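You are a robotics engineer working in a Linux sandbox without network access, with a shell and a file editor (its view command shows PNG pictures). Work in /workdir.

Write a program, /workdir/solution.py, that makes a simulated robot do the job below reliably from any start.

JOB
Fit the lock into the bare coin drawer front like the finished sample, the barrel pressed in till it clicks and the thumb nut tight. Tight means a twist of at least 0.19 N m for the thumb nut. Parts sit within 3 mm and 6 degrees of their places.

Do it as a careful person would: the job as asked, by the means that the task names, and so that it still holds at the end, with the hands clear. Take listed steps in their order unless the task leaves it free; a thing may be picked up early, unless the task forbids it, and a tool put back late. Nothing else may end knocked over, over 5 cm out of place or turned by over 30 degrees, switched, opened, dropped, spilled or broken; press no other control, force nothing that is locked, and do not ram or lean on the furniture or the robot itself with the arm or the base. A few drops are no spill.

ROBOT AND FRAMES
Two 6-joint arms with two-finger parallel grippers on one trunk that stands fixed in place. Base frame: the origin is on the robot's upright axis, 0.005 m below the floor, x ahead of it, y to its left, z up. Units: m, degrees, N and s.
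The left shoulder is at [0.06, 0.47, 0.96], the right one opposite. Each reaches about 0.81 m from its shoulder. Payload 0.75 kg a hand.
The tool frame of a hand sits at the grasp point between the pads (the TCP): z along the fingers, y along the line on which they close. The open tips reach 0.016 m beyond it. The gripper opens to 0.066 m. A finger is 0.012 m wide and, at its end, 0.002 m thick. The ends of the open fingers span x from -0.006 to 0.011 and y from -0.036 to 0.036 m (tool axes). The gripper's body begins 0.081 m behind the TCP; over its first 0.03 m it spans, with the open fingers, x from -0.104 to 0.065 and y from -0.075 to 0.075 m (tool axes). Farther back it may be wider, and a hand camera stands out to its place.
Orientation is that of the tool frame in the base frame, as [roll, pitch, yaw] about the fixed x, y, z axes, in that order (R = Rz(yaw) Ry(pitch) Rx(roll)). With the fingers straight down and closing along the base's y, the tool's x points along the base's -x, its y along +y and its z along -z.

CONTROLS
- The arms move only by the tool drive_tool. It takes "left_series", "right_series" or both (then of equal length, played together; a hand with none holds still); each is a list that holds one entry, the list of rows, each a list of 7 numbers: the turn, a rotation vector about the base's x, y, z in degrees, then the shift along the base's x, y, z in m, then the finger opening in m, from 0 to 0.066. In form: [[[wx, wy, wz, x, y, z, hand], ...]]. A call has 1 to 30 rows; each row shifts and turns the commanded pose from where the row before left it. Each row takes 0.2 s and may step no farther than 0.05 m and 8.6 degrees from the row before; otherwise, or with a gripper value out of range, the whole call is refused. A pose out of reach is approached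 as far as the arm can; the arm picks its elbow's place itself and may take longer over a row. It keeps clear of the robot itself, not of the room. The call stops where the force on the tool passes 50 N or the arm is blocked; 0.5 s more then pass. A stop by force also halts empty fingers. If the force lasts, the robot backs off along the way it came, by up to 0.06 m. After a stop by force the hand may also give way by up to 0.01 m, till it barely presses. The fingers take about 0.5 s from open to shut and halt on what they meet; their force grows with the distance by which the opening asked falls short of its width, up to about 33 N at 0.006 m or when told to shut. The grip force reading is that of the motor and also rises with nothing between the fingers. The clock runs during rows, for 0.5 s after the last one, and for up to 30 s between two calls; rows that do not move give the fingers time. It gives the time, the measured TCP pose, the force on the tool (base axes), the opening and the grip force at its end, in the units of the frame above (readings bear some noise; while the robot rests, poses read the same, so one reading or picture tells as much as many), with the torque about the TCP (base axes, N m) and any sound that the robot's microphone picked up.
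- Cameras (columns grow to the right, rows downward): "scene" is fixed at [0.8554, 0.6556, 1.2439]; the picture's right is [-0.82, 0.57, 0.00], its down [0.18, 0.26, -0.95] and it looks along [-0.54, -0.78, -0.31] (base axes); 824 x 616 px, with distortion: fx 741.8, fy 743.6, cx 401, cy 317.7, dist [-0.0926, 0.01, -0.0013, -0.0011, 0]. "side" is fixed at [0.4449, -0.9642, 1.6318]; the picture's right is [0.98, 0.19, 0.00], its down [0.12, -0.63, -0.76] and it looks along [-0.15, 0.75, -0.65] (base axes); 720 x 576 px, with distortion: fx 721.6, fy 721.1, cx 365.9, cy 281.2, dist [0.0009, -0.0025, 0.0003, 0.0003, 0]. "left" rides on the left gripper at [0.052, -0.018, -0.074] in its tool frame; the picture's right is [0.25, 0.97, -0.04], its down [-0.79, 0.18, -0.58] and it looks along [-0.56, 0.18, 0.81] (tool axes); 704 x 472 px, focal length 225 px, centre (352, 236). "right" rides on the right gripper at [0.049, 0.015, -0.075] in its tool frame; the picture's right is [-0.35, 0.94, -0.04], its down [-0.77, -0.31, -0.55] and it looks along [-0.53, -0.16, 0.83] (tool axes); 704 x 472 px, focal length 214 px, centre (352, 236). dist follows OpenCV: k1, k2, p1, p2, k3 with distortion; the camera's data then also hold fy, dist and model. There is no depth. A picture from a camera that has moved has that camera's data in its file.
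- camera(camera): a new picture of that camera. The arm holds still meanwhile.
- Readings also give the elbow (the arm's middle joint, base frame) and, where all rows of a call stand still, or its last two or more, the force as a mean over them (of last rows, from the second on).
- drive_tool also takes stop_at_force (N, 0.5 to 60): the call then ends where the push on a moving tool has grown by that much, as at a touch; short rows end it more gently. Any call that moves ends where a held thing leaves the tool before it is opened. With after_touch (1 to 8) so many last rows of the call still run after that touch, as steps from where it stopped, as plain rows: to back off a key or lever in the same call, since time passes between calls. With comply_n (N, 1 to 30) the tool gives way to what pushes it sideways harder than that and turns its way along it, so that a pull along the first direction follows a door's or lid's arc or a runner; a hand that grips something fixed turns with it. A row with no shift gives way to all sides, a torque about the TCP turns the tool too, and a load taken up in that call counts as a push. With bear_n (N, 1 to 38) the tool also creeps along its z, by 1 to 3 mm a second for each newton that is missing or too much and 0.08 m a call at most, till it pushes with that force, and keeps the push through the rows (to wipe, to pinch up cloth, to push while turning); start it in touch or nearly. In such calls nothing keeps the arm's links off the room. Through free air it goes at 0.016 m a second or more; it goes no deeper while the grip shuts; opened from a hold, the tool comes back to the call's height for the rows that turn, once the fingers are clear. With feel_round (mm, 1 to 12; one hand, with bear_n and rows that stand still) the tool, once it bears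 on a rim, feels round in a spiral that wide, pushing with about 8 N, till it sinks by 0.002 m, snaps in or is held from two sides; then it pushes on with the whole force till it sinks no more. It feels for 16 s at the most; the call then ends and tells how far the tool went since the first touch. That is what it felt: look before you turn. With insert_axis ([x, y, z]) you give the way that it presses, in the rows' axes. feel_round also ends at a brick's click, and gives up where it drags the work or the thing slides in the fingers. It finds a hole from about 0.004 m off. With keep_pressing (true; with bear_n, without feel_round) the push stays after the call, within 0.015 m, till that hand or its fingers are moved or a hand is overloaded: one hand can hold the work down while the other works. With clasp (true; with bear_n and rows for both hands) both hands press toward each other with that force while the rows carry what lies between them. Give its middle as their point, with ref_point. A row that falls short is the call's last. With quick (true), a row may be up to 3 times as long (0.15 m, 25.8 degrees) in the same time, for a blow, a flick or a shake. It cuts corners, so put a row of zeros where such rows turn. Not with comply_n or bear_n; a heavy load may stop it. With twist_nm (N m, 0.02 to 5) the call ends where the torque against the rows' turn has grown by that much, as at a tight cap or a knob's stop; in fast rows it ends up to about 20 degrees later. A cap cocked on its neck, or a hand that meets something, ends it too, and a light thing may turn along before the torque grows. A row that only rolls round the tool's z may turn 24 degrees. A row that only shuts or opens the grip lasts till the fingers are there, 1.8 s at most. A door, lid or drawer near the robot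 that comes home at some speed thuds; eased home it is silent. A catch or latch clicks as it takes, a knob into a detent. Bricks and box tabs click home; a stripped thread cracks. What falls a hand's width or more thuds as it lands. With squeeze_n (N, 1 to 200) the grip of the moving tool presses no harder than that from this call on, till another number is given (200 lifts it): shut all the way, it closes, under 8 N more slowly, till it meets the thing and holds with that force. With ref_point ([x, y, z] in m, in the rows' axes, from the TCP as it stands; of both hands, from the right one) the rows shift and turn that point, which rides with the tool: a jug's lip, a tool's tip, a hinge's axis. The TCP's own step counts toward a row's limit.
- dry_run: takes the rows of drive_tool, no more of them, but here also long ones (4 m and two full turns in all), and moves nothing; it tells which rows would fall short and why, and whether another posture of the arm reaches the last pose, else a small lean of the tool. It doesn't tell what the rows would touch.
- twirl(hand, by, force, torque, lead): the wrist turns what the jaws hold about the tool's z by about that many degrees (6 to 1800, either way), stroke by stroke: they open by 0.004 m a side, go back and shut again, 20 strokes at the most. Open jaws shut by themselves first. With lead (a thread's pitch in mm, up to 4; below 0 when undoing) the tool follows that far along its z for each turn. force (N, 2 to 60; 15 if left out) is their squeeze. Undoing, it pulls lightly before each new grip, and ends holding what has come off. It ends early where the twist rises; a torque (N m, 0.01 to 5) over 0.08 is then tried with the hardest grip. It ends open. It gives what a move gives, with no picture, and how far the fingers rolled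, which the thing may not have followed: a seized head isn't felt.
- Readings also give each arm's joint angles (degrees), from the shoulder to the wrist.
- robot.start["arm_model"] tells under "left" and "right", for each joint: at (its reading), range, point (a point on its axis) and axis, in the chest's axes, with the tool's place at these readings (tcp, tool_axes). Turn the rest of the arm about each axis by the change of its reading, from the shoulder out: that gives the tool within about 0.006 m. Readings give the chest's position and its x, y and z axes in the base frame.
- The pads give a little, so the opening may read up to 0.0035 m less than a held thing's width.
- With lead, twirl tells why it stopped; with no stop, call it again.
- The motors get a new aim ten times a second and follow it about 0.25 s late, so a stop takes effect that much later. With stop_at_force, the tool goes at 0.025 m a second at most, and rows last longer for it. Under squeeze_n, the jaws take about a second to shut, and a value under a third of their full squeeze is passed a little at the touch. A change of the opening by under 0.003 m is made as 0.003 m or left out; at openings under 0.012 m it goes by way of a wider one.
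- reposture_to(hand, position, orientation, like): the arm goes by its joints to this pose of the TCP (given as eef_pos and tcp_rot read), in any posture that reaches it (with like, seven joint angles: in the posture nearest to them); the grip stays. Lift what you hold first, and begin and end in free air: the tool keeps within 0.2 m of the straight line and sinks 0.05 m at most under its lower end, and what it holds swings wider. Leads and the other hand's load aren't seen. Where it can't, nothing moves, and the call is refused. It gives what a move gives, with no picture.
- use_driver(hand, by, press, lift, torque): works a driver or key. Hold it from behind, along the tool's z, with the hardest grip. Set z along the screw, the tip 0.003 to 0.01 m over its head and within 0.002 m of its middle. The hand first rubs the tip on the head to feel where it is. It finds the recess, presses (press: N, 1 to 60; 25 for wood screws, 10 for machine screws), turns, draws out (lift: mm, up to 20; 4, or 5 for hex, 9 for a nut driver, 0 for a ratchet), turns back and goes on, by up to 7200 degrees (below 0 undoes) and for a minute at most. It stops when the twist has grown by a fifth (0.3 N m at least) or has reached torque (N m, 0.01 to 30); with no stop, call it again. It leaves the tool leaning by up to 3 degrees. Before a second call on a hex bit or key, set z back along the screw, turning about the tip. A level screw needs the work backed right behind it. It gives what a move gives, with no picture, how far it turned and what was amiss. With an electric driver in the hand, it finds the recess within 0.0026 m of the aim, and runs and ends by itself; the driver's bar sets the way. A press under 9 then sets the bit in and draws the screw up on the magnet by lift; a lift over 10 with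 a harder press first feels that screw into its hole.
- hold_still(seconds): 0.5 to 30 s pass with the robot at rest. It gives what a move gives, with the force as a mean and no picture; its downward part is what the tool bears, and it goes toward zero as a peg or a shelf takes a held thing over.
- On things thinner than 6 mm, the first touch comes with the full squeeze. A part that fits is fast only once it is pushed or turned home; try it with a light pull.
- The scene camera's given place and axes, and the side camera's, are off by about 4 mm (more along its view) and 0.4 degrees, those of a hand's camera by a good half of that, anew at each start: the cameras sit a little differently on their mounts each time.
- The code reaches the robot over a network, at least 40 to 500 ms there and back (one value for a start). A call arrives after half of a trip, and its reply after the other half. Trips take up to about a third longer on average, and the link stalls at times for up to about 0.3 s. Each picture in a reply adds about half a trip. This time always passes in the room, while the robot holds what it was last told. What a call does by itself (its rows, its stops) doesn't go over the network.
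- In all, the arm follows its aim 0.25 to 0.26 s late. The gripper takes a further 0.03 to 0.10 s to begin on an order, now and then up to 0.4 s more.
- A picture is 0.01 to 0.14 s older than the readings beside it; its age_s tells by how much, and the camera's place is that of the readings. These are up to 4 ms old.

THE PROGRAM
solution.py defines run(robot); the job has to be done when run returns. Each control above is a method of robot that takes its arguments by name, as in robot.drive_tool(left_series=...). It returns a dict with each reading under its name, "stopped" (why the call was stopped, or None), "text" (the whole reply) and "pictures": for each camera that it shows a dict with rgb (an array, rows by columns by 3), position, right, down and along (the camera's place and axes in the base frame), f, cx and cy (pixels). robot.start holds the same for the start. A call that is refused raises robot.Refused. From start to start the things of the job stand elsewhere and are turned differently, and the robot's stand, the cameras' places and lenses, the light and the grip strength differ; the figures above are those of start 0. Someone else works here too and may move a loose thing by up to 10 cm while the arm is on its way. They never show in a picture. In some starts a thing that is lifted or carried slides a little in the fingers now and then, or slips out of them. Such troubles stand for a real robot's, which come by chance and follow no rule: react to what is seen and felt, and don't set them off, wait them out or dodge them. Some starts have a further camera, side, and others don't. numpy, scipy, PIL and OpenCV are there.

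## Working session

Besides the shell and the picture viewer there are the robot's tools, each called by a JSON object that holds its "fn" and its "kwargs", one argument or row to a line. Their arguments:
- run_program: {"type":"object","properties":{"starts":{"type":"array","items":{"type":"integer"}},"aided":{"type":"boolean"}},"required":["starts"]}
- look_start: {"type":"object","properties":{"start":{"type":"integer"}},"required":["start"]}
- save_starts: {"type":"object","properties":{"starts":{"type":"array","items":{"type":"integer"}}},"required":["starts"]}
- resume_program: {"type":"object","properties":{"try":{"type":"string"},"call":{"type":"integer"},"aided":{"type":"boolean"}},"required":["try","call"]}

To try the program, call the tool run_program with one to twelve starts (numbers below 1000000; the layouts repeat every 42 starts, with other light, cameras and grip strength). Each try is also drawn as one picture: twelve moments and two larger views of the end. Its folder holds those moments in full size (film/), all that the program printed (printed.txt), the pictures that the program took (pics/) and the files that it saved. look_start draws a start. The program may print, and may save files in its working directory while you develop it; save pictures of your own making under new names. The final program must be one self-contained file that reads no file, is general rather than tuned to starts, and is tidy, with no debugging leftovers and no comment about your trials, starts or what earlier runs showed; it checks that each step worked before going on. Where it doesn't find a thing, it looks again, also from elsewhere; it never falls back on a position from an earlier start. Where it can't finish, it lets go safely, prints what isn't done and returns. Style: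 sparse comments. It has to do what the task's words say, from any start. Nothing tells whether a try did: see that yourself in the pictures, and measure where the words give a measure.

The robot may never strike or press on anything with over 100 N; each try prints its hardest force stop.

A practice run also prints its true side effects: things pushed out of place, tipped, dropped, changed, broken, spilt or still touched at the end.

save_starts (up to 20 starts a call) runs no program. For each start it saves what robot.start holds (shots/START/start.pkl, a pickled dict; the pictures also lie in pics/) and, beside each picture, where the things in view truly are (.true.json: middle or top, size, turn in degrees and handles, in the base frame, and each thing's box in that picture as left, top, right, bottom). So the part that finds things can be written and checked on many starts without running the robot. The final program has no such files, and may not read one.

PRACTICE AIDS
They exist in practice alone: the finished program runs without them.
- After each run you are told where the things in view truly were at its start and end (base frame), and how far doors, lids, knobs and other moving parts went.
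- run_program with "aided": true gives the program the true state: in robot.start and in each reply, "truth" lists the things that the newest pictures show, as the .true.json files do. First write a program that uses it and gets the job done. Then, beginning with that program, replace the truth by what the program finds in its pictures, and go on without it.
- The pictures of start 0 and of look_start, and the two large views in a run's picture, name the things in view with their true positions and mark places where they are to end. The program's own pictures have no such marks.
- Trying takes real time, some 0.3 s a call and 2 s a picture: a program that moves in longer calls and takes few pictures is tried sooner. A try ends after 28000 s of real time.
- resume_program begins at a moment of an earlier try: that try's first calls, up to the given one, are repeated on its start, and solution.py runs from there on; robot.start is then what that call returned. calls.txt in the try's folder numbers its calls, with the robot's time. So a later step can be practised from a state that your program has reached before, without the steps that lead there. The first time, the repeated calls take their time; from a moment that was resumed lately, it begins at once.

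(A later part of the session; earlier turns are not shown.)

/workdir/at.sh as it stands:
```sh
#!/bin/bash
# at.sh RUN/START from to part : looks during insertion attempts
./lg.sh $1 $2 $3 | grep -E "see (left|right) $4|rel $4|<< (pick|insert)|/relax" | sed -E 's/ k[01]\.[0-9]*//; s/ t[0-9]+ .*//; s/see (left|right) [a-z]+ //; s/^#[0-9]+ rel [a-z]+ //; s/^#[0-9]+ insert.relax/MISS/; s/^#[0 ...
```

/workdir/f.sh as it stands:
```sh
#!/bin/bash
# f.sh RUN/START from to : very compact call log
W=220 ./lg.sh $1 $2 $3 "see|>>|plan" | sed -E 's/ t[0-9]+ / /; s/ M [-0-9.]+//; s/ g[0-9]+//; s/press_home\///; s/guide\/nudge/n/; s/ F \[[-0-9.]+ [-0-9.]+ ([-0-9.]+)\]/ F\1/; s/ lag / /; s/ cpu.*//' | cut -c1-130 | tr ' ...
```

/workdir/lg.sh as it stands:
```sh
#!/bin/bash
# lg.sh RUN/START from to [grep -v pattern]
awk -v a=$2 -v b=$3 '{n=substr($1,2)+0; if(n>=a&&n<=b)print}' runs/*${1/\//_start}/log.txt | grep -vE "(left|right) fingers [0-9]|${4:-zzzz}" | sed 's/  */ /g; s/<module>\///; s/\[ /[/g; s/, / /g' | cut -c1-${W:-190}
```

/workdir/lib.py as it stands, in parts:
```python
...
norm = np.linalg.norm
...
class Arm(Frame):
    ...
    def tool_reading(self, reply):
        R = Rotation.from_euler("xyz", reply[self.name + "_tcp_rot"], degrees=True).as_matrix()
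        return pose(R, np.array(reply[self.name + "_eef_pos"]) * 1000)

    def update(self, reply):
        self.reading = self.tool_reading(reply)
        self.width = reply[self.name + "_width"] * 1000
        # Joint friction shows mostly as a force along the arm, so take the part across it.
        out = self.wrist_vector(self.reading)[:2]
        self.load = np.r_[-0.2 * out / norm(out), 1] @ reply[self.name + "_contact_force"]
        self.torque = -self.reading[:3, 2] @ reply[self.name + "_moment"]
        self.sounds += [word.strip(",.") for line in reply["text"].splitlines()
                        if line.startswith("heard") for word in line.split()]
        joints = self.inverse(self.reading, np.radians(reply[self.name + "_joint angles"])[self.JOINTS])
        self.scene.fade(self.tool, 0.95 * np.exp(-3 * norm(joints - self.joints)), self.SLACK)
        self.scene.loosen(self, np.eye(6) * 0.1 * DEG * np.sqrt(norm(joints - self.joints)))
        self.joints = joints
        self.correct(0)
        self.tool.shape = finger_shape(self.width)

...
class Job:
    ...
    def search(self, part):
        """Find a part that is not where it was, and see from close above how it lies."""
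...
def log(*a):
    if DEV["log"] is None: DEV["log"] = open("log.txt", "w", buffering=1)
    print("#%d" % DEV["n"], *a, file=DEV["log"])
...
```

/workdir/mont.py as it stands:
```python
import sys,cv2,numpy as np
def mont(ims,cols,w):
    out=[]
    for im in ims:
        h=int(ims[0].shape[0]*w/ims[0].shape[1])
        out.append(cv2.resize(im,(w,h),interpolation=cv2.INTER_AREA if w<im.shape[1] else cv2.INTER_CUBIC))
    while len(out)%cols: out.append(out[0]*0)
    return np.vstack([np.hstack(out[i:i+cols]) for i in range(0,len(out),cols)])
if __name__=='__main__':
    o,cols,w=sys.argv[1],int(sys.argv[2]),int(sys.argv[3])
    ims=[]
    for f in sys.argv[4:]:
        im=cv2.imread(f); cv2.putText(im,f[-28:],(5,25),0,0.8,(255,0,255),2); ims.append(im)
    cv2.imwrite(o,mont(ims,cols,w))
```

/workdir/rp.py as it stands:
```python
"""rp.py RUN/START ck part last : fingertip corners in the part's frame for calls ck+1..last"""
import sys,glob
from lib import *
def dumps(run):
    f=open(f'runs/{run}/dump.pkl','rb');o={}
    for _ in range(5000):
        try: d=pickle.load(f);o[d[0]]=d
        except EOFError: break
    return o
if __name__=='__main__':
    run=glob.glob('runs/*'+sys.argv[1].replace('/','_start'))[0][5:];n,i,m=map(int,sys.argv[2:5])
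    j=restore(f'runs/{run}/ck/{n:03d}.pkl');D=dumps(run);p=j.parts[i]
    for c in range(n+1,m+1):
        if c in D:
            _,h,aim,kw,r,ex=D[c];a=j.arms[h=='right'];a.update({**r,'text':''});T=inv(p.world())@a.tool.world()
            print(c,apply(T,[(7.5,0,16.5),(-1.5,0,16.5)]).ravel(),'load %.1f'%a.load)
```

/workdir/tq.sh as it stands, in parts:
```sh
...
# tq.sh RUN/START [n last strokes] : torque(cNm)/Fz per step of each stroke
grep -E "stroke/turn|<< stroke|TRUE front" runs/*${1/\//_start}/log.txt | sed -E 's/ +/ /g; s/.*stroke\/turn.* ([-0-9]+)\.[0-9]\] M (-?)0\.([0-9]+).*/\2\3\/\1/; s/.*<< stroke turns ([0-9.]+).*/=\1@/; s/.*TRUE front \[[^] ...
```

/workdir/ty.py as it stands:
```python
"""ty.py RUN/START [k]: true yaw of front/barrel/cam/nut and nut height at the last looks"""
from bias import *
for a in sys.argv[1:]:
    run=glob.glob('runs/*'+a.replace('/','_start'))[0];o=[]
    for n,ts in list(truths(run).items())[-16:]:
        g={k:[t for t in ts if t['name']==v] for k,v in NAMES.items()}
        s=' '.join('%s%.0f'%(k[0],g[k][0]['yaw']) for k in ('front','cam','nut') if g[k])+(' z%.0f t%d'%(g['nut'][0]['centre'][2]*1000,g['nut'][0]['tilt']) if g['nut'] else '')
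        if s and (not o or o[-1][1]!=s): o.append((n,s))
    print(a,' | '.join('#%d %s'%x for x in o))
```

```bash
cd /workdir
cat > tq.py <<'EOF'
"""tq.py RUN... : wrist torque free-running by load, and last steps (cNm/N@angle,z)"""
import sys,glob,re
from lib import *
from rp import dumps
for a in sys.argv[1:]:
  for run in sorted(glob.glob('runs/*'+a.replace('/','_start')+('' if '/' in a else '_*'))):
    D=dumps(run[5:]);ns=[int(l.split()[0][1:]) for l in open(run+'/log.txt') if re.search('(stroke|tighten)/turn',l)]
    if not ns: continue
    R=[]
    for n in ns:
        _,h,aim,kw,r,ex=D[n];Rm=Rotation.from_euler('xyz',r[h+'_tcp_rot'],degrees=True).as_matrix();p=np.array(r[h+'_eef_pos']);o=p[:2]-(0.06,0.47 if h=='left' else -0.47)
        R.append((n,-Rm[:,2]@r[h+'_moment']*100,np.r_[-0.2*o/norm(o),1]@r[h+'_contact_force'],r[h+'_joint angles'][6],p[2]*1000))
    R=np.array(R);f=R[R[:,1]<12][:-2];i=max(np.flatnonzero(R[:,1]>14)[0]-1 if (R[:,1]>14).any() else 0,len(R)-int(os.environ.get('K',11)))
    print(run[5:],'free %.1f+-%.1f hi-load %.1f |'%(f[:,1].mean(),f[:,1].std(),f[f[:,2]>11,1].mean()),*['%.0f/%.0f@%.0f'%(t,l,q-R[i,3]) for n,t,l,q,z in R[i:]],'dz%.1f'%(R[-3,4]-R[i,4]))
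EOF
python tq.py 026 028 2>&1 | tail -15; python ov.py 028/8 416 469 2>&1 | tail -3
```

```text
026_start13 free 3.5+-4.0 hi-load 2.9 | 29/22@0 30/20@-4 38/27@-8 40/21@-11 43/26@-15 -12/18@-15 -22/15@-13 32/12@242 48/18@238 -17/16@239 -23/13@241 dz3.4
026_start2 free 2.5+-3.7 hi-load 3.4 | 9/10@0 20/11@-15 32/18@-19 29/22@-23 25/25@-27 24/24@-31 41/23@-34 39/24@-38 44/23@-42 -18/20@-42 -24/13@-40 dz-1.0
026_start20 free 2.3+-3.1 hi-load 3.5 | 9/11@0 28/10@-15 36/14@-19 39/18@-22 40/23@-26 45/23@-30 -6/15@-30 -19/12@-28 dz-1.7
026_start27 free 2.6+-2.9 hi-load 4.2 | 16/9@0 18/13@-4 18/20@-7 25/22@-11 30/22@-15 33/23@-19 36/24@-23 42/26@-26 44/25@-30 -5/22@-30 -16/16@-28 dz-0.2
026_start33 free 3.6+-3.0 hi-load 3.4 | 5/10@0 23/11@-16 29/19@-19 36/21@-23 38/22@-27 41/23@-30 49/26@-34 8/21@-33 -5/15@-31 dz-1.1
028_start10 free 3.9+-3.2 hi-load 3.9 | 12/12@0 27/11@-15 28/16@-19 33/20@-23 41/21@-26 43/24@-30 -1/18@-30 -14/14@-28 dz-0.3
028_start16 free 3.7+-2.9 hi-load 5.4 | 26/16@0 32/22@-4 33/24@-8 37/24@-12 40/24@-13 27/9@274 25/14@270 34/19@267 42/23@264 -20/19@264 -21/13@267 dz0.9
028_start18 free 3.9+-3.1 hi-load 4.7 | 24/11@0 24/13@-4 24/16@-6 22/10@286 31/16@283 39/21@279 38/23@276 39/23@272 47/25@268 -10/21@268 -22/16@270 dz1.0
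028_start23 free 2.6+-2.5 hi-load 4.3 | 18/12@0 24/15@-4 25/19@-8 28/21@-11 34/21@-15 34/21@-19 34/24@-23 37/23@-27 42/26@-30 -9/20@-30 -20/15@-28 dz-1.4
028_start3 free 2.3+-4.0 hi-load 4.0 | 17/25@0 -14/31@-6 13/21@-21 25/10@-36 39/20@-38 28/25@-42 34/25@-46 36/25@-49 52/26@-52 18/21@-51 5/7@-49 dz0.5
028_start4 free 2.6+-3.3 hi-load 4.2 | 9/11@0 22/11@-15 31/14@-18 38/16@-22 43/22@-26 -12/18@-26 -19/15@-24 dz-0.2
028_start8 free 4.6+-2.6 hi-load 5.3 | 11/12@0 22/13@-15 27/18@-18 27/18@-22 35/21@-26 38/25@-30 42/24@-33 46/23@-37 -2/15@-36 -9/12@-34 dz-2.5
028_start9 free 3.5+-2.1 hi-load 3.8 | 28/23@0 39/24@-4 31/23@-8 32/24@-12 31/23@-15 38/24@-19 36/24@-23 42/26@-27 33/23@-31 -9/16@-30 -10/12@-28 dz0.5
```

View /workdir/tmp/a.png

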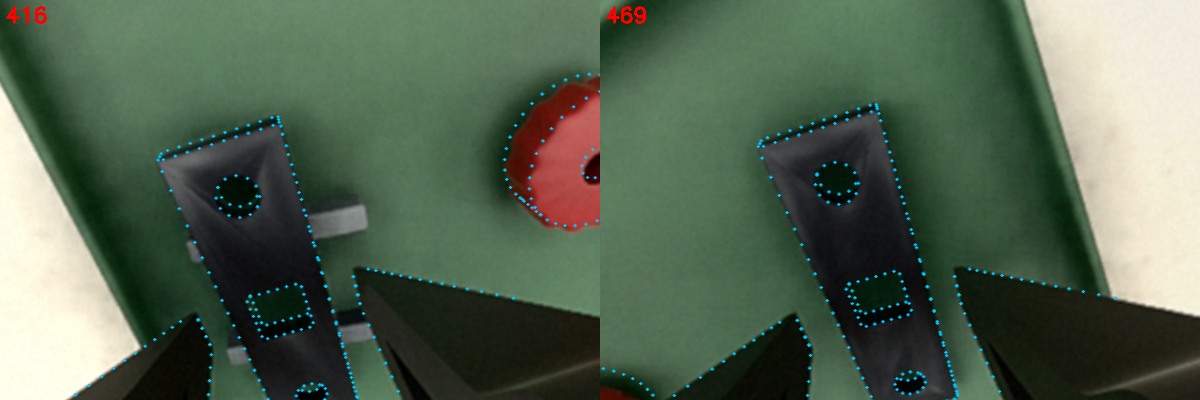

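```bash
cd /workdir && ./at.sh 028/3 587 756 nut; K=45 python tq.py 028/3; ./f.sh 028/3 1034 1043; ./lg.sh 028/3 756 1100 | grep -E "rel nut|see left (nut|front).*--|<< stroke" | sed -E 's/ cpu.*//; s/rel nut //' | tr '\n' ' '; python ov.py 028/3 589 639 676 755 2>&1 | tail -3
```

```text
#587 << pick True #589 0.47/0.51 d [0.4 -1.1 0.0] [1.1 0.2 -1.9] [-1.2 -2.0 70.2 -1.8 -4.3 -135.3] #597 0.48/0.51 [-0.5 -0.4 48.4 -0.0 0.0 -135.0] #608 0.48/0.48 [0.3 1.6 41.1 0.0 0.3 -134.9] MISS #619 0.48/0.53 [-0.2 -0.8 53.4 0.1 0.4 -134.8] #639 0.48/0.53 [-1.0 -0.1 41.6 0.0 0.1 -134.9] MISS #650 0.49/0.51 [-1.2 -2.1 52.3 0.1 0.0 -135.1] #653 0.46/0.54 d [0.2 -3.0 0.0] [0.3 -0.1 -0.7] [-0.3 -0.7 50.6 0.4 -3.0 -135.0] #676 0.42/0.45 [1.3 -1.4 42.3 -0.1 0.4 -135.0] MISS #687 0.54/0.56 [-1.0 -0.8 50.8 0.1 -0.0 -135.1] #715 0.58/0.57 [-1.1 -0.6 39.4 -0.1 0.5 -134.9] MISS #726 0.49/0.48 [1.2 -0.7 51.5 -0.1 -0.0 -135.0] #750 0.54/0.55 [0.0 -0.3 35.1 -0.4 0.3 -135.0] LETGO #755 0.49/0.49 [0.6 -0.3 35.5 -0.0 -0.0 -135.0] #755 << insert True 
028_start3 free 2.3+-4.0 hi-load 4.0 | 11/12@0 28/7@-15 32/12@-19 34/20@-21 47/9@271 33/14@266 12/16@261 7/17@256 8/18@240 -10/11@222 -7/0@206 47/7@268 36/13@264 31/14@259 1/15@253 27/13@238 2/16@232 21/18@216 28/23@212 27/26@209 18/24@204 -6/28@198 17/25@184 -14/31@178 13/21@163 25/10@148 39/20@145 28/25@142 34/25@138 36/25@134 52/26@132 18/21@132 5/7@134 dz-3.0
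#1034 stroke/turn [388.9 220.0 904.0] [-6.2 7.1 -9.4] F14.7 w25.1 #1035 stroke/turn [389.0 218.6 902.4] [-8.3 10.5 -12.3] F18.3 w24.8 #1036 stroke/turn [388.0 217.6 902.2] [-9.2 13.9 -15.7] F18.9 w23.9 #1037 stroke/turn [384.9 217.3 901.6] [-4.9 14.9 -12.5] F18.7 w23.2 #1038 stroke/turn [379.6 215.5 899.2] [3.6 17.4 -7.1] F10.9 w18.0 #1039 stroke/turn [373.3 210.4 899.1] [15.0 24.9 -7.3] F0.4 w0.0 !! stopped in row 2 (left hand): the held thing left the tool; th #1040 stroke/relax [373.3 210.4 899.1] [-0.0 0.0 1.0] F-1.0 w0.0 #1041 stroke/grip [373.2 210.3 899.2] [0.1 0.1 0.9] F-1.2 w13.0 #1042 rise/move [371.7 211.3 920.3] [1.4 -1.0 9.9] F-5.1 w13.0 #1042 << stroke turns 7.10 False #1043 take_nut/move [387.4 222.2 932.9] [1.0 -1.2 8.8] F-4.7 w38.0 

#760 [0.9 -1.0 35.6 1.9 2.8 -135.1] #788 << stroke turns 0.86 False #798 [1.4 0.1 34.6 0.5 -0.6 -0.0] #824 << stroke turns 1.72 False #829 [0.5 -0.0 33.7 0.2 -1.0 -0.0] #851 << stroke turns 2.58 False #856 [0.7 0.3 32.9 0.4 -0.4 -0.0] #883 << stroke turns 3.44 False #888 [0.6 0.3 32.0 0.8 -0.2 -0.0] #909 << stroke turns 4.31 False #914 [0.7 0.4 31.1 1.2 -0.1 -0.0] #943 << stroke turns 5.17 False #947 [0.8 0.1 30.3 0.9 -0.4 -0.0] #978 << stroke turns 6.03 False #983 [0.8 0.1 29.6 0.8 -0.4 -0.0] #1019 << stroke turns 6.89 False #1024 [0.5 0.4 28.5 2.2 -1.1 -0.0] #1042 << stroke turns 7.10 False #1048 [0.4 0.4 29.5 0.9 -0.9 -0.0] #1093 << stroke turns 7.52 True #1096 [0.0 0.6 27.9 0.3 1.5 0.0] #1099 [-0.4 1.0 28.4 0.2 1.1 0.0] 
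```

View /workdir/runs/028_start3/film.png

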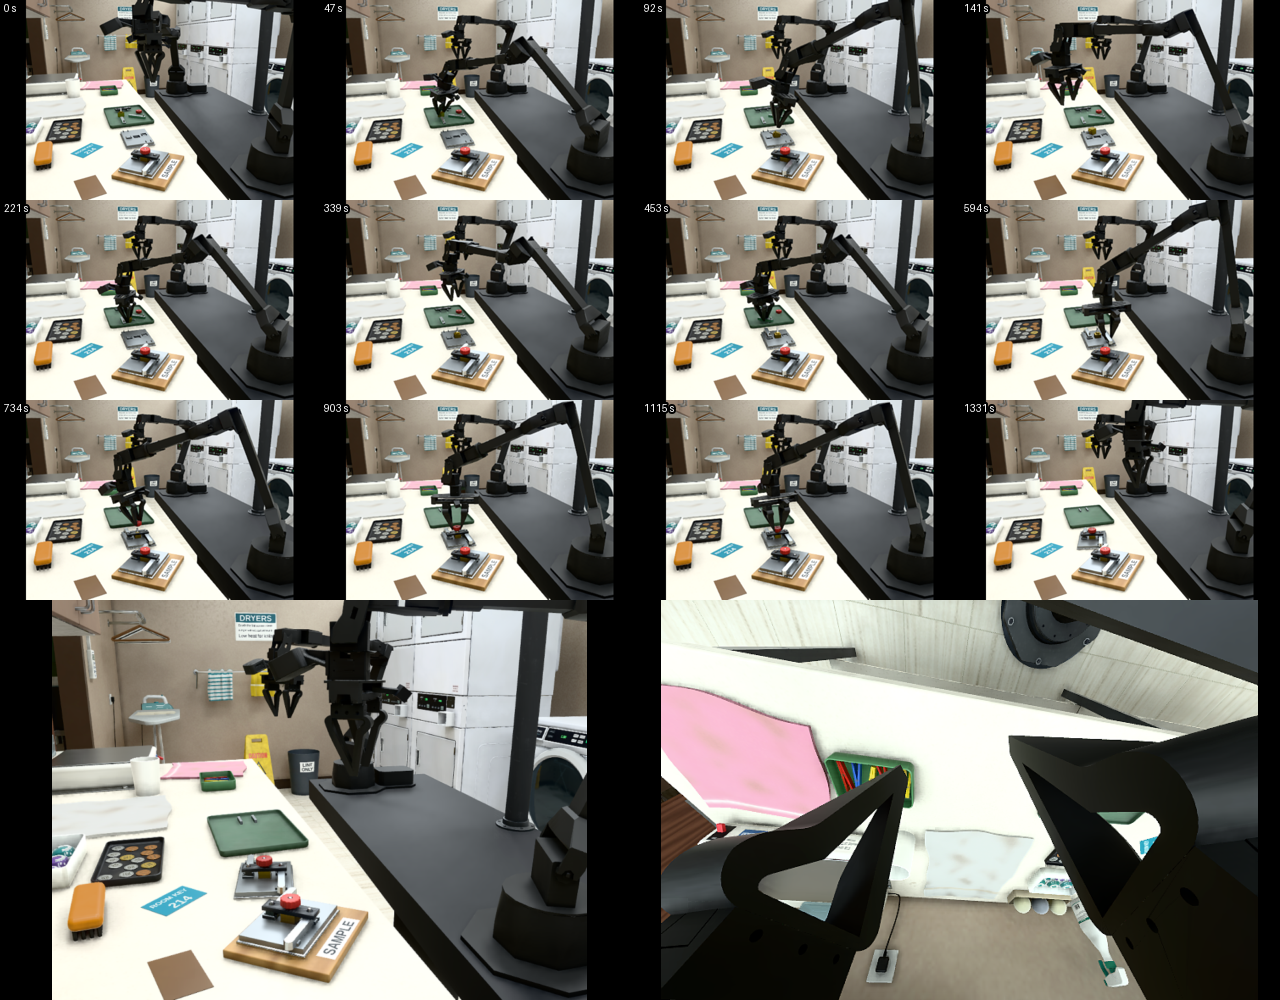

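```bash
cd /workdir && ./at.sh 028/3 34 80 barrel; ./f.sh 028/3 52 74 | sed -E 's/\] \[[^]]*\] F/] F/g'; ./at.sh 028/8 70 156 barrel; ./f.sh 028/8 100 154 | sed -E 's/\] \[[^]]*\] F/] F/g; s/ w19.[0-9]//g'
```

```text
#34 << pick True #36 0.53/0.54 d [-0.3 -0.1 -0.1] [0.3 0.2 0.2] [1.4 -0.7 87.9 0.5 -2.1 89.7] #43 0.49/0.49 [1.4 -0.2 17.1 0.1 -0.9 90.1] #52 0.44/0.44 [0.5 0.1 11.1 0.1 -0.6 89.6] #69 press_home/relax #70 0.12/0.46 d [0.5 18.5 -0.3] [-0.2 -0.1 8.0] [-0.1 -2.4 8.9 -1.7 21.7 91.8] LETGO #75 0.24/0.30 -- [0.5 -2.4 4.5 0.0 0.0 91.6] #79 0.26/0.19 -- [0.5 -2.4 4.5 -0.0 -0.0 91.6] #79 << insert False 
#52 rel barrel [0.5 0.1 11.1 0.1 -0.6 89.6] #53 press [390.7 217.7 892.6] F10.1 w18.6 #54 press [391.7 217.9 891.4] F13.5 w18.7 #55 press [391.9 218.1 891.3] F15.8 w18.6 #56 press [392.1 218.2 891.1] F17.5 w18.6 #57 press [392.2 218.5 890.7] F17.0 w18.7 #58 press [391.8 218.8 889.2] F18.1 w18.7 #59 press [392.0 218.8 887.6] F21.3 w18.7 #60 press [391.1 219.3 884.7] F19.2 w18.8 #61 press [390.9 219.3 884.5] F21.5 w18.7 #62 press [389.6 219.2 882.7] F21.4 w18.8 #63 press [389.6 219.2 882.7] F25.2 w18.7 #64 press [389.5 219.3 882.7] F27.1 w18.7 #65 press [389.6 219.4 882.7] F29.3 w18.7 #66 press [389.6 219.5 882.7] F33.4 w18.7 #67 press [389.6 219.6 882.6] F37.0 w18.7 #68 press [389.6 218.8 882.7] F1.9 w18.7 !! stopped in row 2 (left hand): the force on the tool passed its limit #69 relax [389.6 218.8 882.7] F0.5 w18.7 #70 rel barrel [-0.1 -2.4 8.9 -1.7 21.7 91.8] #71 let_go/relax [389.6 218.8 882.8] F1.1 w18.7 #72 let_go/grip [389.7 218.2 883.1] F-0.3 w24.7 #73 rise/move [387.9 220.2 916.2] F-5.5 w24.7 #74 rise/move [387.3 220.9 933.9] F-6.4 w59.7 

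#77 0.48/0.49 d [-0.3 -0.4 0.8] [-0.0 -0.1 -2.0] #84 << pick True #86 0.48/0.49 d [-0.5 -0.1 0.0] [0.5 0.2 0.3] [-0.7 2.5 64.6 0.2 -2.0 -0.7] #95 0.44/0.43 [-0.6 -1.2 19.9 0.2 -0.1 -0.4] #120 0.38/0.39 [0.3 -1.1 6.8 0.1 0.2 0.1] #133 press_home/relax #134 0.41/0.40 [0.2 -1.0 5.3 1.2 2.0 1.1] LETGO #139 0.39/0.47 d [0.8 3.4 0.5] [0.4 0.9 1.7] [-0.6 -0.1 6.1 0.8 3.3 1.8] #152 press_home/relax #154 << insert True 
#100 n [443.7 93.4 886.2] F-1.1 #101 n [444.4 93.0 886.2] F-0.6 #102 n [444.4 93.0 886.1] F1.4 #103 n [444.4 93.0 886.1] F-0.7 #104 n [443.7 90.9 887.6] F-1.4 #105 n [443.6 90.8 887.6] F-0.7 #106 n [442.8 91.6 888.3] F-1.3 #107 n [442.8 91.6 888.3] F-1.4 #108 n [442.8 91.6 888.3] F-1.4 #109 n [443.6 91.0 889.4] F-2.3 #110 n [443.9 91.4 889.4] F-0.1 #111 n [445.1 92.8 889.4] F0.9 #112 n [445.1 92.7 889.4] F0.8 #113 n [445.1 93.8 890.4] F-1.8 #114 n [446.2 91.7 890.3] F2.0 #115 n [445.9 91.1 886.3] F7.3 #116 n [446.0 91.1 886.2] F6.3 #117 n [445.7 91.5 886.2] F8.9 #118 n [444.6 92.7 882.9] F6.5 #119 n [444.6 92.9 882.2] F9.5 #120 rel barrel [0.3 -1.1 6.8 0.1 0.2 0.1] #121 press [444.3 92.6 880.9] F7.1 #122 press [444.4 92.7 880.6] F12.9 #123 press [444.4 92.7 880.5] F16.0 #124 press [444.5 93.0 880.4] F16.3 #125 press [444.5 93.1 880.2] F19.5 #126 press [444.6 93.2 880.2] F25.2 #127 press [444.7 93.4 880.1] F27.2 #128 press [443.9 93.8 880.0] F29.3 #129 press [444.0 93.9 880.0] F35.1 #130 press [443.5 94.2 879.9] F34.9 #131 press [443.6 94.3 879.9] F37.7 #132 press [443.7 94.6 879.8] F44.1 #133 relax [443.3 94.4 880.3] F8.8 #134 rel barrel [0.2 -1.0 5.3 1.2 2.0 1.1] #135 let_go/relax [443.1 94.5 880.6] F5.7 #136 let_go/grip [442.9 93.3 880.9] F6.2 w25.4 #137 rise/move [442.6 95.3 909.8] F-2.0 w25.4 #138 rise/move [443.2 96.0 921.3] F-5.4 w60.4 #139 rel barrel [-0.6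 -0.1 6.1 0.8 3.3 1.8] #140 n [442.4 93.8 922.7] F-2.3 w60.4 #141 n [443.6 94.3 922.0] F-1.7 w60.4 #142 n [443.1 93.3 916.8] F2.3 w60.4 #143 n [441.8 91.8 911.7] F-1.8 w60.4 #144 n [441.4 91.8 910.8] F1.0 w60.4 #145 n [442.7 90.7 910.5] F3.2 w60.4 #146 n [441.3 91.8 904.8] F3.2 w60.4 #147 press_shoulders/grip [441.4 92.2 903.1] F1.9 w14.9 #148 n [442.0 92.3 899.1] F1.9 w15.2 #149 n [441.9 92.4 895.6] F5.2 w14.9 #150 n [441.5 91.9 893.8] F8.7 w15.2 #151 press [440.9 92.0 892.2] F11.4 w15.2 !! None ['heard: snap'] #152 relax [440.9 91.6 892.4] F7.6 w15.5 #153 press_shoulders/grip [441.6 90.5 892.9] F2.2 w30.4 #154 rise/move [442.3 90.0 926.8] F-4.6 w30.4 #154 << press_shoulders left True #154 << insert left barrel True [442.3 93.6 859.8] 92 rel [-0.6 -0.1 6.1 0.8 3.3 1.8] 
```

```bash
cd /workdir && wc -l src/*.py && cat src/a_geo.py src/b_vision.py
```

```text
  266 src/a_geo.py
  204 src/b_vision.py
  207 src/c_scene.py
  263 src/d_arm.py
   93 src/dev.py
  924 src/e_job.py
 1957 total
"""Fit the lock into the coin drawer front: barrel, two bars, cam and thumb nut.

Outline models of the parts are matched to the pictures. A Kalman filter over these
matches holds the parts' poses together with the errors of the arms and cameras.
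Lengths are in mm and angles in radians.
"""
from collections import namedtuple
from itertools import product

import cv2
import numpy as np
from scipy.ndimage import maximum_filter1d
from scipy.spatial import ConvexHull
from scipy.spatial.transform import Rotation

DEG = np.pi / 180
UP = np.array([0.0, 0.0, 1.0])
norm = np.linalg.norm

# The lock's design at nominal size; its true scale is measured.
PLATE_TOP = 12.0
HOLE_FLOOR = 4.5
LUG_TOP = 16.5
GUIDE_Y = 27.2
PIN_X = -31.1
PIN_TOP = 21.4
PIN_WIDTH = 5.8
BAR_TOP = 11.0
SHOULDER = 19.2
BOSS_TOP = 24.8
STUD_TOP = 40.0
CAM_TOP = 5.6
NUT_TOP = 14.0
THREAD_START = 35.5
THREAD_END = 29.7
PITCH = 1.0
BOARD_TOP = 12.0
TRAY_FLOOR = 4.8
TRAY_RIM = 14.0
RAIL_TOP = 12.5
RAILS = np.array([38.0, 56.0])
TIP = np.array([3.0, 0.0, 16.5])


# ---------------------------------------------------------------- geometry

def rot(vector):
    return cv2.Rodrigues(np.asarray(vector, float))[0]


def rotvec(R):
    return Rotation.from_matrix(R).as_rotvec()


def pose(R=np.eye(3), p=(0, 0, 0)):
    T = np.eye(4)
    T[:3, :3], T[:3, 3] = R, p
    return T


def flat(x=0, y=0, z=0, yaw=0):
    return pose(rot(UP * yaw), (x, y, z))


def twist(v):
    return pose(rot(v[:3]), v[3:])


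def inv(T):
    return np.linalg.inv(T)


def apply(T, points):
    return np.asarray(points) @ T[:3, :3].T + T[:3, 3]


def spread_over(poses, points):
    return points @ poses[:, :3, :3].transpose(0, 2, 1) + poses[:, None, :3, 3]


def heading(T):
    return np.arctan2(T[1, 0], T[0, 0])


def adjoint(T):
    A = np.zeros((6, 6))
    A[:3, :3] = A[3:, 3:] = T[:3, :3]
    A[3:, :3] = np.cross(T[:3, 3], T[:3, :3].T).T
    return A


def ramp(value, low, high):
    return np.clip((value - low) / (high - low), 0, 1)


def grid(centre, radius, step):
    line = np.arange(-(radius // step), radius // step + 1) * step
    return np.array([(centre[0] + x, centre[1] + y, 0) for x in line for y in line])


def cross2(a, b):
    return a[..., 0] * b[..., 1] - a[..., 1] * b[..., 0]


def rect(length, width, x=0, y=0):
    return np.array([[-1, -1], [1, -1], [1, 1], [-1, 1]]) * (length / 2, width / 2) + (x, y)


def circle(diameter, x=0, y=0, n=12):
    a = np.arange(n) * 2 * np.pi / n
    return np.c_[np.cos(a), np.sin(a)] * diameter / 2 + (x, y)


def walls(outline):
    along = np.roll(outline, -1, 0) - outline
    out = np.c_[along[:, 1], -along[:, 0]] / norm(along, axis=1)[:, None]
    return np.c_[out, np.zeros(len(out)), -(out * outline).sum(1)]


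class Shape:
    """Convex solids, with points sampled along the edges that show in pictures."""

    def __init__(self):
        self.samples = np.zeros((0, 7))  # point, half step along the edge, free margin needed
        self.solids = []
        self.cylinders = []

    def line(self, a, b, margin=0):
        a, b = np.array(a, float), np.array(b, float)
        length = norm(b - a)
        n = max(1, round(min(length / 2, 6 + length / 5)))
        rows = [[*(a + (b - a) * (i + 0.5) / n), *((b - a) / n / 2), margin] for i in range(n)]
        self.samples = np.r_[self.samples, rows]

    def ring(self, outline, z, margin=0):
        for a, b in zip(outline, np.roll(outline, -1, 0)):
            self.line((*a, z), (*b, z), margin)
        return self

    def prism(self, outline, low, high, holes=(), foot=True, margin=0):
        for z in (low, high) if foot else (high,):
            for ring in (outline, *holes):
                self.ring(ring, z, margin)
        if len(outline) > 8:
            centre = outline.mean(0)
            self.cylinders.append((centre, norm(outline[:2].mean(0) - centre), low, high))
        else:
            for corner in outline:
                self.line((*corner, low), (*corner, high), margin)
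        planes = np.r_[walls(outline), [[0, 0, 1, -high], [0, 0, -1, low]]]
        self.solids.append((planes, [walls(hole) for hole in holes]))
        return self

    def hull(self, points):
        self.solids.append((np.unique(ConvexHull(points).equations.round(5), axis=0), []))
        return self

    def taper(self, foot, top, low, high):
        return self.ring(top, high).hull([(*p, low) for p in foot] + [(*p, high) for p in top])

    def edges(self, eye):
        rows = [self.samples]
        for centre, radius, low, high in self.cylinders:
            d = eye[:2] - centre
            spread = np.arccos(min(radius / norm(d), 0.999))
            for a in np.arctan2(d[1], d[0]) + np.array([-spread, spread]):
                x, y = centre + radius * np.array([np.cos(a), np.sin(a)])
                step = (high - low) / 6
                rows.append([[x, y, low + step * (i + 0.5), 0, 0, step / 2, 0] for i in range(6)])
        return np.concatenate(rows)

    def hides(self, points, eye, grow):
        hidden = np.zeros(len(points), bool)
        rays = eye - points
        for planes, holes in self.solids:
            rate = rays @ planes[:, :3].T + 1e-9
            t = (grow - points @ planes[:, :3].T - planes[:, 3]) / rate
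            enter = np.where(rate < 0, t, 0).max(1, initial=0)
            leave = np.where(rate > 0, t, 1).min(1, initial=1)
            hit = enter < leave
            for hole in holes:
                ends = points + rays * np.stack([enter, leave])[..., None]
                hit &= (ends @ hole[:, :3].T + hole[:, 3] + grow > 0).any((0, 2))
            hidden |= hit
        return hidden

    def gaps(self, points):
        """For each solid, about how near the nearest of the points (last but one axis) comes."""
        return np.array([(points @ p[:, :3].T + p[:, 3]).max(-1).min(-1) for p, _ in self.solids])


class Tipped:
    """A shape rolled and pitched (degrees) about a point on its axis, which comes to the given height."""

    def __init__(self, shape, turn, pivot, height):
        self.shape = shape
        self.pose = pose(Rotation.from_euler("xy", turn, degrees=True).as_matrix(), height * UP) @ flat(z=-pivot)
        self.back = inv(self.pose)

    def edges(self, eye):
        rows = self.shape.edges(apply(self.back, eye))
        return np.c_[apply(self.pose, rows[:, :3]), rows[:, 3:6] @ self.back[:3, :3], rows[:, 6]]

    def hides(self, points, eye, grow):
        return self.shape.hides(apply(self.back, points), apply(self.back, eye), grow)

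    def gaps(self, points):
        return self.shape.gaps(apply(self.back, points))


def front_shape():
    shape = Shape().prism(rect(120, 87.8), HOLE_FLOOR, PLATE_TOP, [rect(22, 22)], foot=False)
    shape.ring(rect(21.3, 21.3), HOLE_FLOOR + 0.4)
    for side in (1, -1):
        for x in (-1.5, 53.9):
            for y in (GUIDE_Y - 8, GUIDE_Y + 8):
                shape.prism(rect(8.3, 2.4, side * x, side * y), PLATE_TOP, LUG_TOP, margin=6)
        shape.prism(rect(2.4, 18.5, -9.8 * side, GUIDE_Y * side), PLATE_TOP, LUG_TOP, margin=6)
    return shape


def barrel_shape():
    boss, stud = rect(11.1, 11.1), circle(5.8)
    shape = Shape().prism(rect(20.3, 20.3), 0.5, SHOULDER)
    shape.prism(boss, SHOULDER, 23.1).taper(boss, rect(9.2, 9.2), 23.1, BOSS_TOP)
    return shape.prism(stud, BOSS_TOP, 38.8).taper(stud, circle(4.3), 38.8, STUD_TOP)


def bar_shape():
    outline = np.array([[-39, -5.8], [35.1, -5.8], [39, -1.9], [39, 1.9], [35.1, 5.8], [-39, 5.8]])
    pin = circle(PIN_WIDTH, PIN_X)
    shape = Shape().prism(outline, 0.5, BAR_TOP).prism(pin, BAR_TOP, 16.9)
    return shape.taper(pin, circle(3.7, PIN_X), 16.9, PIN_TOP)


def cam_shape():
    holes = [rect(12, 12), circle(8.15, GUIDE_Y), circle(8.15, -GUIDE_Y)]
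    return Shape().prism(rect(74.3, 21.8), 0.4, CAM_TOP, holes)


def nut_shape(z=0):
    shape = Shape().prism(circle(25.7, n=36), z + 3.3, z + NUT_TOP, [circle(6.3)])
    return shape.prism(circle(12, n=18), z, z + 3.3, [circle(6.3)])


def sample_shape():
    shape = nut_shape(BOARD_TOP + THREAD_END)
    for diameter, top in ((190, 0), (150, PLATE_TOP + BAR_TOP), (78, THREAD_END)):
        shape.hull([(*p, z) for p in circle(diameter) for z in (0, BOARD_TOP + top)])
    return shape


def finger_shape(opening):
    shape = Shape()
    for side in (1, -1):
        def place(points):
            return (np.array(points) + (0, opening / 2, 0)) * (1, side, 1)
        tip = place([(x, y, 15) for y in (0.05, 2.73) for x in (7.48, -1.48)])
        root = place([(x, y, -45) for y in (5.96, 28.94) for x in (19.88, -23.27)])
        for a, b in ((tip[0], tip[1]), (tip[1], tip[0]), (tip[1], root[1]),
                     (tip[2], 0.4 * tip[2] + 0.6 * root[2])):
            shape.line(a, b)
        shape.hull(np.r_[tip, root])
        knuckle = ((19.9, -45), (28, -52), (30, -58), (27, -63), (-18, -63), (-23.3, -45.1))
        shape.hull(place([(x, y, z) for x, z in knuckle for y in (6.5, 32)]))
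    return shape


# ---------------------------------------------------------------- pictures

def camera_pose(picture):
    u, _, v = np.linalg.svd(np.array([picture[k] for k in ("right", "down", "along")]).T)
    return pose(u @ v, np.array(picture["position"]) * 1000)


def sample(image, pixels):
    pixels = pixels.astype(np.float32)
    return cv2.remap(image, pixels[..., 0], pixels[..., 1], cv2.INTER_LINEAR,
                     borderMode=cv2.BORDER_REPLICATE)


def edge_field(image):
    """Edge directions as doubled angles, with a strength that hardly depends on contrast."""
    gx, gy = cv2.Sobel(image, cv2.CV_32F, 1, 0) / 8, cv2.Sobel(image, cv2.CV_32F, 0, 1) / 8
    mean = np.full((1, 3), 1 / 3)
    xx, yy, xy = (cv2.transform(p, mean) for p in (gx * gx, gy * gy, gx * gy))
    power = xx + yy
    return (xx - yy + 2j * xy) / (power + 9 + 0.3 * cv2.GaussianBlur(power, (0, 0), 3))


def patches(mask):
    """The convex hulls of the large patches in a mask."""
    mask = cv2.medianBlur(mask.astype(np.uint8), 5)
    found = cv2.findContours(mask, cv2.RETR_EXTERNAL, cv2.CHAIN_APPROX_SIMPLE)[0]
    return [cv2.fillConvexPoly(0 * mask, cv2.convexHull(c), 1) for c in found if cv2.contourArea(c) > 2000]


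def direction_bins(vectors):
    return np.round(np.arctan2(vectors[:, 1], vectors[:, 0]) * 8 / np.pi).astype(int) % 8


class View:
    """One picture. Poses are those of a shape in the camera's frame, with its scale."""

    def __init__(self, picture, camera):
        self.camera = camera
        self.focal = np.array([picture["f"], picture.get("fy", picture["f"])], np.float32)
        self.centre = np.array([picture["cx"], picture["cy"]], np.float32) - 0.5
        rgb = np.asarray(picture["rgb"], np.uint8)
        if "dist" in picture:
            K = np.r_[np.c_[np.diag(self.focal), self.centre], [UP]]
            rgb = cv2.undistort(rgb, K, np.array(picture["dist"], float))
        self.image = cv2.GaussianBlur(rgb.astype(np.float32), (0, 0), 0.6)
        self.size = np.array(rgb.shape[1::-1])
        self.maps = {}
        logs = np.log(self.image[::8, ::8].reshape(-1, 3) + 15)
        r, g, b = np.median(logs[logs.min(1) >= np.percentile(logs.min(1), 85)], axis=0)
        self.cast = np.clip(r - g - 0.02, -0.08, 0.08), np.clip(g - b - 0.09, -0.08, 0.08), g

    def project(self, points):
        return points[..., :2] / np.maximum(points[..., 2:], 1) * self.focal + self.centre

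    def shows(self, points, others=()):
        pixels = self.project(points)
        clear = (points[:, 2] > 10) & ((pixels > 3) & (pixels < self.size - 4)).all(1)
        for shape, T, grow in others:
            back = inv(T)
            clear[clear] = ~shape.hides(apply(back, points[clear]), back[:3, 3], grow)
        return clear

    def visible(self, shape, T, others=()):
        edges = shape.edges(inv(T)[:3, 3])
        edges = edges[self.shows(apply(T, edges[:, :3]), [(shape, T, -0.25), *others])]
        points = apply(T, edges[:, :3])
        along = self.project(apply(T, edges[:, :3] + edges[:, 3:6])) - self.project(points)
        return edges, points, along

    def outline(self, shape, T, others=()):
        """The usable edge samples, their normals in the picture and the free room beside them."""
        edges, points, along = self.visible(shape, T, others)
        pixels = self.project(points)
        length = norm(along, axis=1) + 1e-9
        normals = np.c_[-along[:, 1], along[:, 0]] / length[:, None]
        between = pixels[None] - pixels[:, None]
        slant = cross2(normals[:, None], along[None]) + 1e-12
        gap = cross2(between, along[None]) / slant
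        meets = abs(cross2(between, normals[:, None]) / slant) < 1.1
        room = np.stack([np.where(meets & (s * gap > 0.4), s * gap, 99).min(1, initial=99)
                         for s in (-1, 1)], axis=1)
        needed = np.maximum(3.5, edges[:, 6] * self.focal[0] / points[:, 2])
        keep = (room.max(1) > needed) & (length > 0.4)
        return edges[keep], normals[keep], room[keep]

    def match(self, pixels, normals, room, reach):
        """Offset and quality of the best edge along each normal, with quiet picture beside it."""
        steps = np.arange(-reach - 7, reach + 7.01, 0.5)
        lines = pixels[:, None] + normals[:, None] * steps[:, None]
        along = np.c_[normals[:, 1], -normals[:, 0]][:, None]
        strips = sum(sample(self.image, lines + k * along) for k in (-1.5, -0.5, 0.5, 1.5)) / 4
        slope = norm(strips[:, 2:] - strips[:, :-2], axis=2) / 1.73
        steps = steps[14:-14]

        def at(k):
            return slope[:, 13 + k:13 + k + len(steps)]
        before, here, after = at(-1), at(0), at(1)
        busy = np.max([at(sign * k) * (room[:, [side]] > k / 2 + 1.5)
                       for side, sign in enumerate((-1, 1)) for k in range(3, 13)], axis=0)
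        near = maximum_filter1d(slope, 11, axis=1)[:, 13:-13]
        quality = here ** 2 / (0.75 * here ** 2 + 1.5 * busy ** 2 + 0.25 * near ** 2 + 16)
        quality *= (here >= before) & (here > after)
        best = np.arange(len(pixels)), (quality * np.exp(-(steps / reach) ** 2)).argmax(1)
        bend = np.minimum(before - 2 * here + after, -1e-6)
        return steps[best[1]] + np.clip(0.25 * (before - after) / bend, -1, 1)[best], quality[best]

    def refine(self, shape, T, spread, others, x):
        """Fit the twist x of prior covariance spread; gives score, x and its information."""
        prior = inv(spread)
        for step, reach in enumerate((4, 3, 2, 2)):
            if step % 2 == 0:
                edges, normals, room = self.outline(shape, T @ twist(x), others)
            if len(edges) < 10:
                return 0.0, x, np.zeros((6, 6))

            def pixels(v):
                return self.project(apply(T @ twist(v), edges[:, :3]))
            now = pixels(x)
            offset, quality = self.match(now, normals, room, reach)
            J = np.array([((pixels(x + d) - now) * normals).sum(1) for d in np.eye(6) * 1e-4]).T * 1e4
            for _ in range(4):
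                weight = quality / (1 + (offset / (0.3 * reach)) ** 2) * 250 / (len(edges) + 80)
                information = J.T @ (J * weight[:, None])
                change = np.linalg.solve(information + prior, J.T @ (weight * offset) - prior @ x)
                x, offset = x + change, offset - J @ change
        score = (quality * (abs(offset) < 1)).sum() / (len(edges) + 5) - 0.002 * x @ prior @ x
        return score, x, information

    def support(self, points, bins, blur):
        """Mean strength of edges that run the right way near the points, less those across them."""
        if not self.maps:
            field = edge_field(self.image)
            turned = ((field * complex(np.exp(-0.25j * np.pi * b))).real for b in range(8))
            self.maps[0] = [(127 * np.maximum(m, 0) ** 2).astype(np.uint8) for m in turned]
        if blur not in self.maps:
            maps = np.array([cv2.GaussianBlur(cv2.dilate(m, np.ones((blur, blur))), (0, 0), blur / 2)
                             for m in self.maps[0]], np.int8)
            maps[:, [0, -1]] = maps[:, :, [0, -1]] = 0
            self.maps[blur] = maps - np.roll(maps, 4, 0) // 2
        u, v = (np.clip(points[..., i] / points[..., 2] * self.focal[i] + (self.centre[i] + 0.5),
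                        0, int(self.size[i]) - 1).astype(int) for i in (0, 1))
        return self.maps[blur][bins, v, u].mean(-1) / 127

    def colour(self, name, points):
        """How well the picture has the named colour at the points, from 0 to 1."""
        rgb = sample(self.image, self.project(points.reshape(len(points), -1, 3)))
        r, g, b = np.moveaxis(np.log(rgb + 15), -1, 0).reshape(3, *points.shape[:-1])
        red, yellow, light = r - g - self.cast[0], g - b - self.cast[1], g - self.cast[2]
        if name == "red":
            return ramp(red, 0.35, 0.55) * ramp(red - yellow, -0.1, 0.1)
        if name == "brass":
            return ramp(yellow, 0.3, 0.5) * ramp(red - yellow, -0.1, -0.3) * ramp(red, -0.4, -0.2)
        if name == "green":
            return ramp(red, 0, -0.2) * ramp(yellow, -0.05, 0.05)
        grey = ramp(np.hypot(red, yellow), 0.33, 0.18)
        return grey * ramp(light, -0.15, -0.4) if name == "dark" else grey

    def stands_out(self, rows):
        """How clearly the middle of each row of points differs from both its ends, from 0 to 1."""
        logs = np.log(sample(self.image, self.project(rows)) + 40)
        return ramp(norm(logs[:, 1:-1, None] - logs[:, None, [0, -1]], axis=-1).min(-1).max(-1), 0.1, 0.3)

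    def scan(self, part, T, shifts):
        """Coarse scores of a part at pose T moved by each of the shifts."""
        edges, points, along = self.visible(part.shape, T)
        plain = np.flatnonzero(edges[:, 6] == 0)
        if len(plain) < 15:
            return np.zeros(len(shifts))
        some = plain[::len(plain) // 80 + 1]
        seen = (points[some] + shifts[:, None]).astype(np.float32)
        fits = self.colour(part.colour, apply(T, part.skin) + shifts[:, None]).mean(1)
        return self.support(seen, (direction_bins(along[some]) + 4) % 8, 5) * (0.3 + 0.7 * fits)

    def guesses(self, shape, T, spread, others, rng):
        """Starting twists for refine, from a coarse-to-fine particle search."""
        edges, normals, _ = self.outline(shape, T, others)
        if len(edges) < 10:
            return []
        some = rng.permutation(len(edges))[:160]
        points = edges[some, :3].astype(np.float32)
        bins = direction_bins(normals[some])
        root = np.linalg.cholesky(spread)
        now = self.project(apply(T, points))
        J = np.array([(self.project(apply(T @ twist(d), points)) - now).ravel()
                      for d in root.T * 1e-3]) * 1e3
        motion = J @ J.T / len(points)
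        scatter = np.sqrt(np.trace(motion))
        count = int(np.clip(120 * scatter, 300, 1500))
        swarm = rng.normal(size=(2 * count, 6)) * 1.2
        for blur, step, keep in ((7, 6, 100), (7, 4, 80), (5, 3, 60), (5, 2, 50),
                                 (3, 1.5, 40), (3, 1, 30), (1, 0.7, 20), (1, 0.5, 20)):
            if step > max(scatter, 1):
                continue
            x = swarm @ root.T
            R = (T[:3, :3] @ Rotation.from_rotvec(x[:, :3]).as_matrix()).astype(np.float32)
            seen = points @ R.transpose(0, 2, 1) + apply(T, x[:, None, 3:]).astype(np.float32)
            score = self.support(seen, bins, blur) - 0.002 * (swarm ** 2).sum(1)
            best = swarm[np.argsort(-score)[:keep]]
            jitter = np.linalg.cholesky(inv(3 * motion / step ** 2 + 2 * np.eye(6)))
            swarm = np.r_[best, rng.choice(best, count) + rng.normal(size=(count, 6)) @ jitter.T]
        rival = norm((best - best[0]) @ J, axis=1).argmax()
        return [root @ best[0], root @ best[rival], np.zeros(6)]
```

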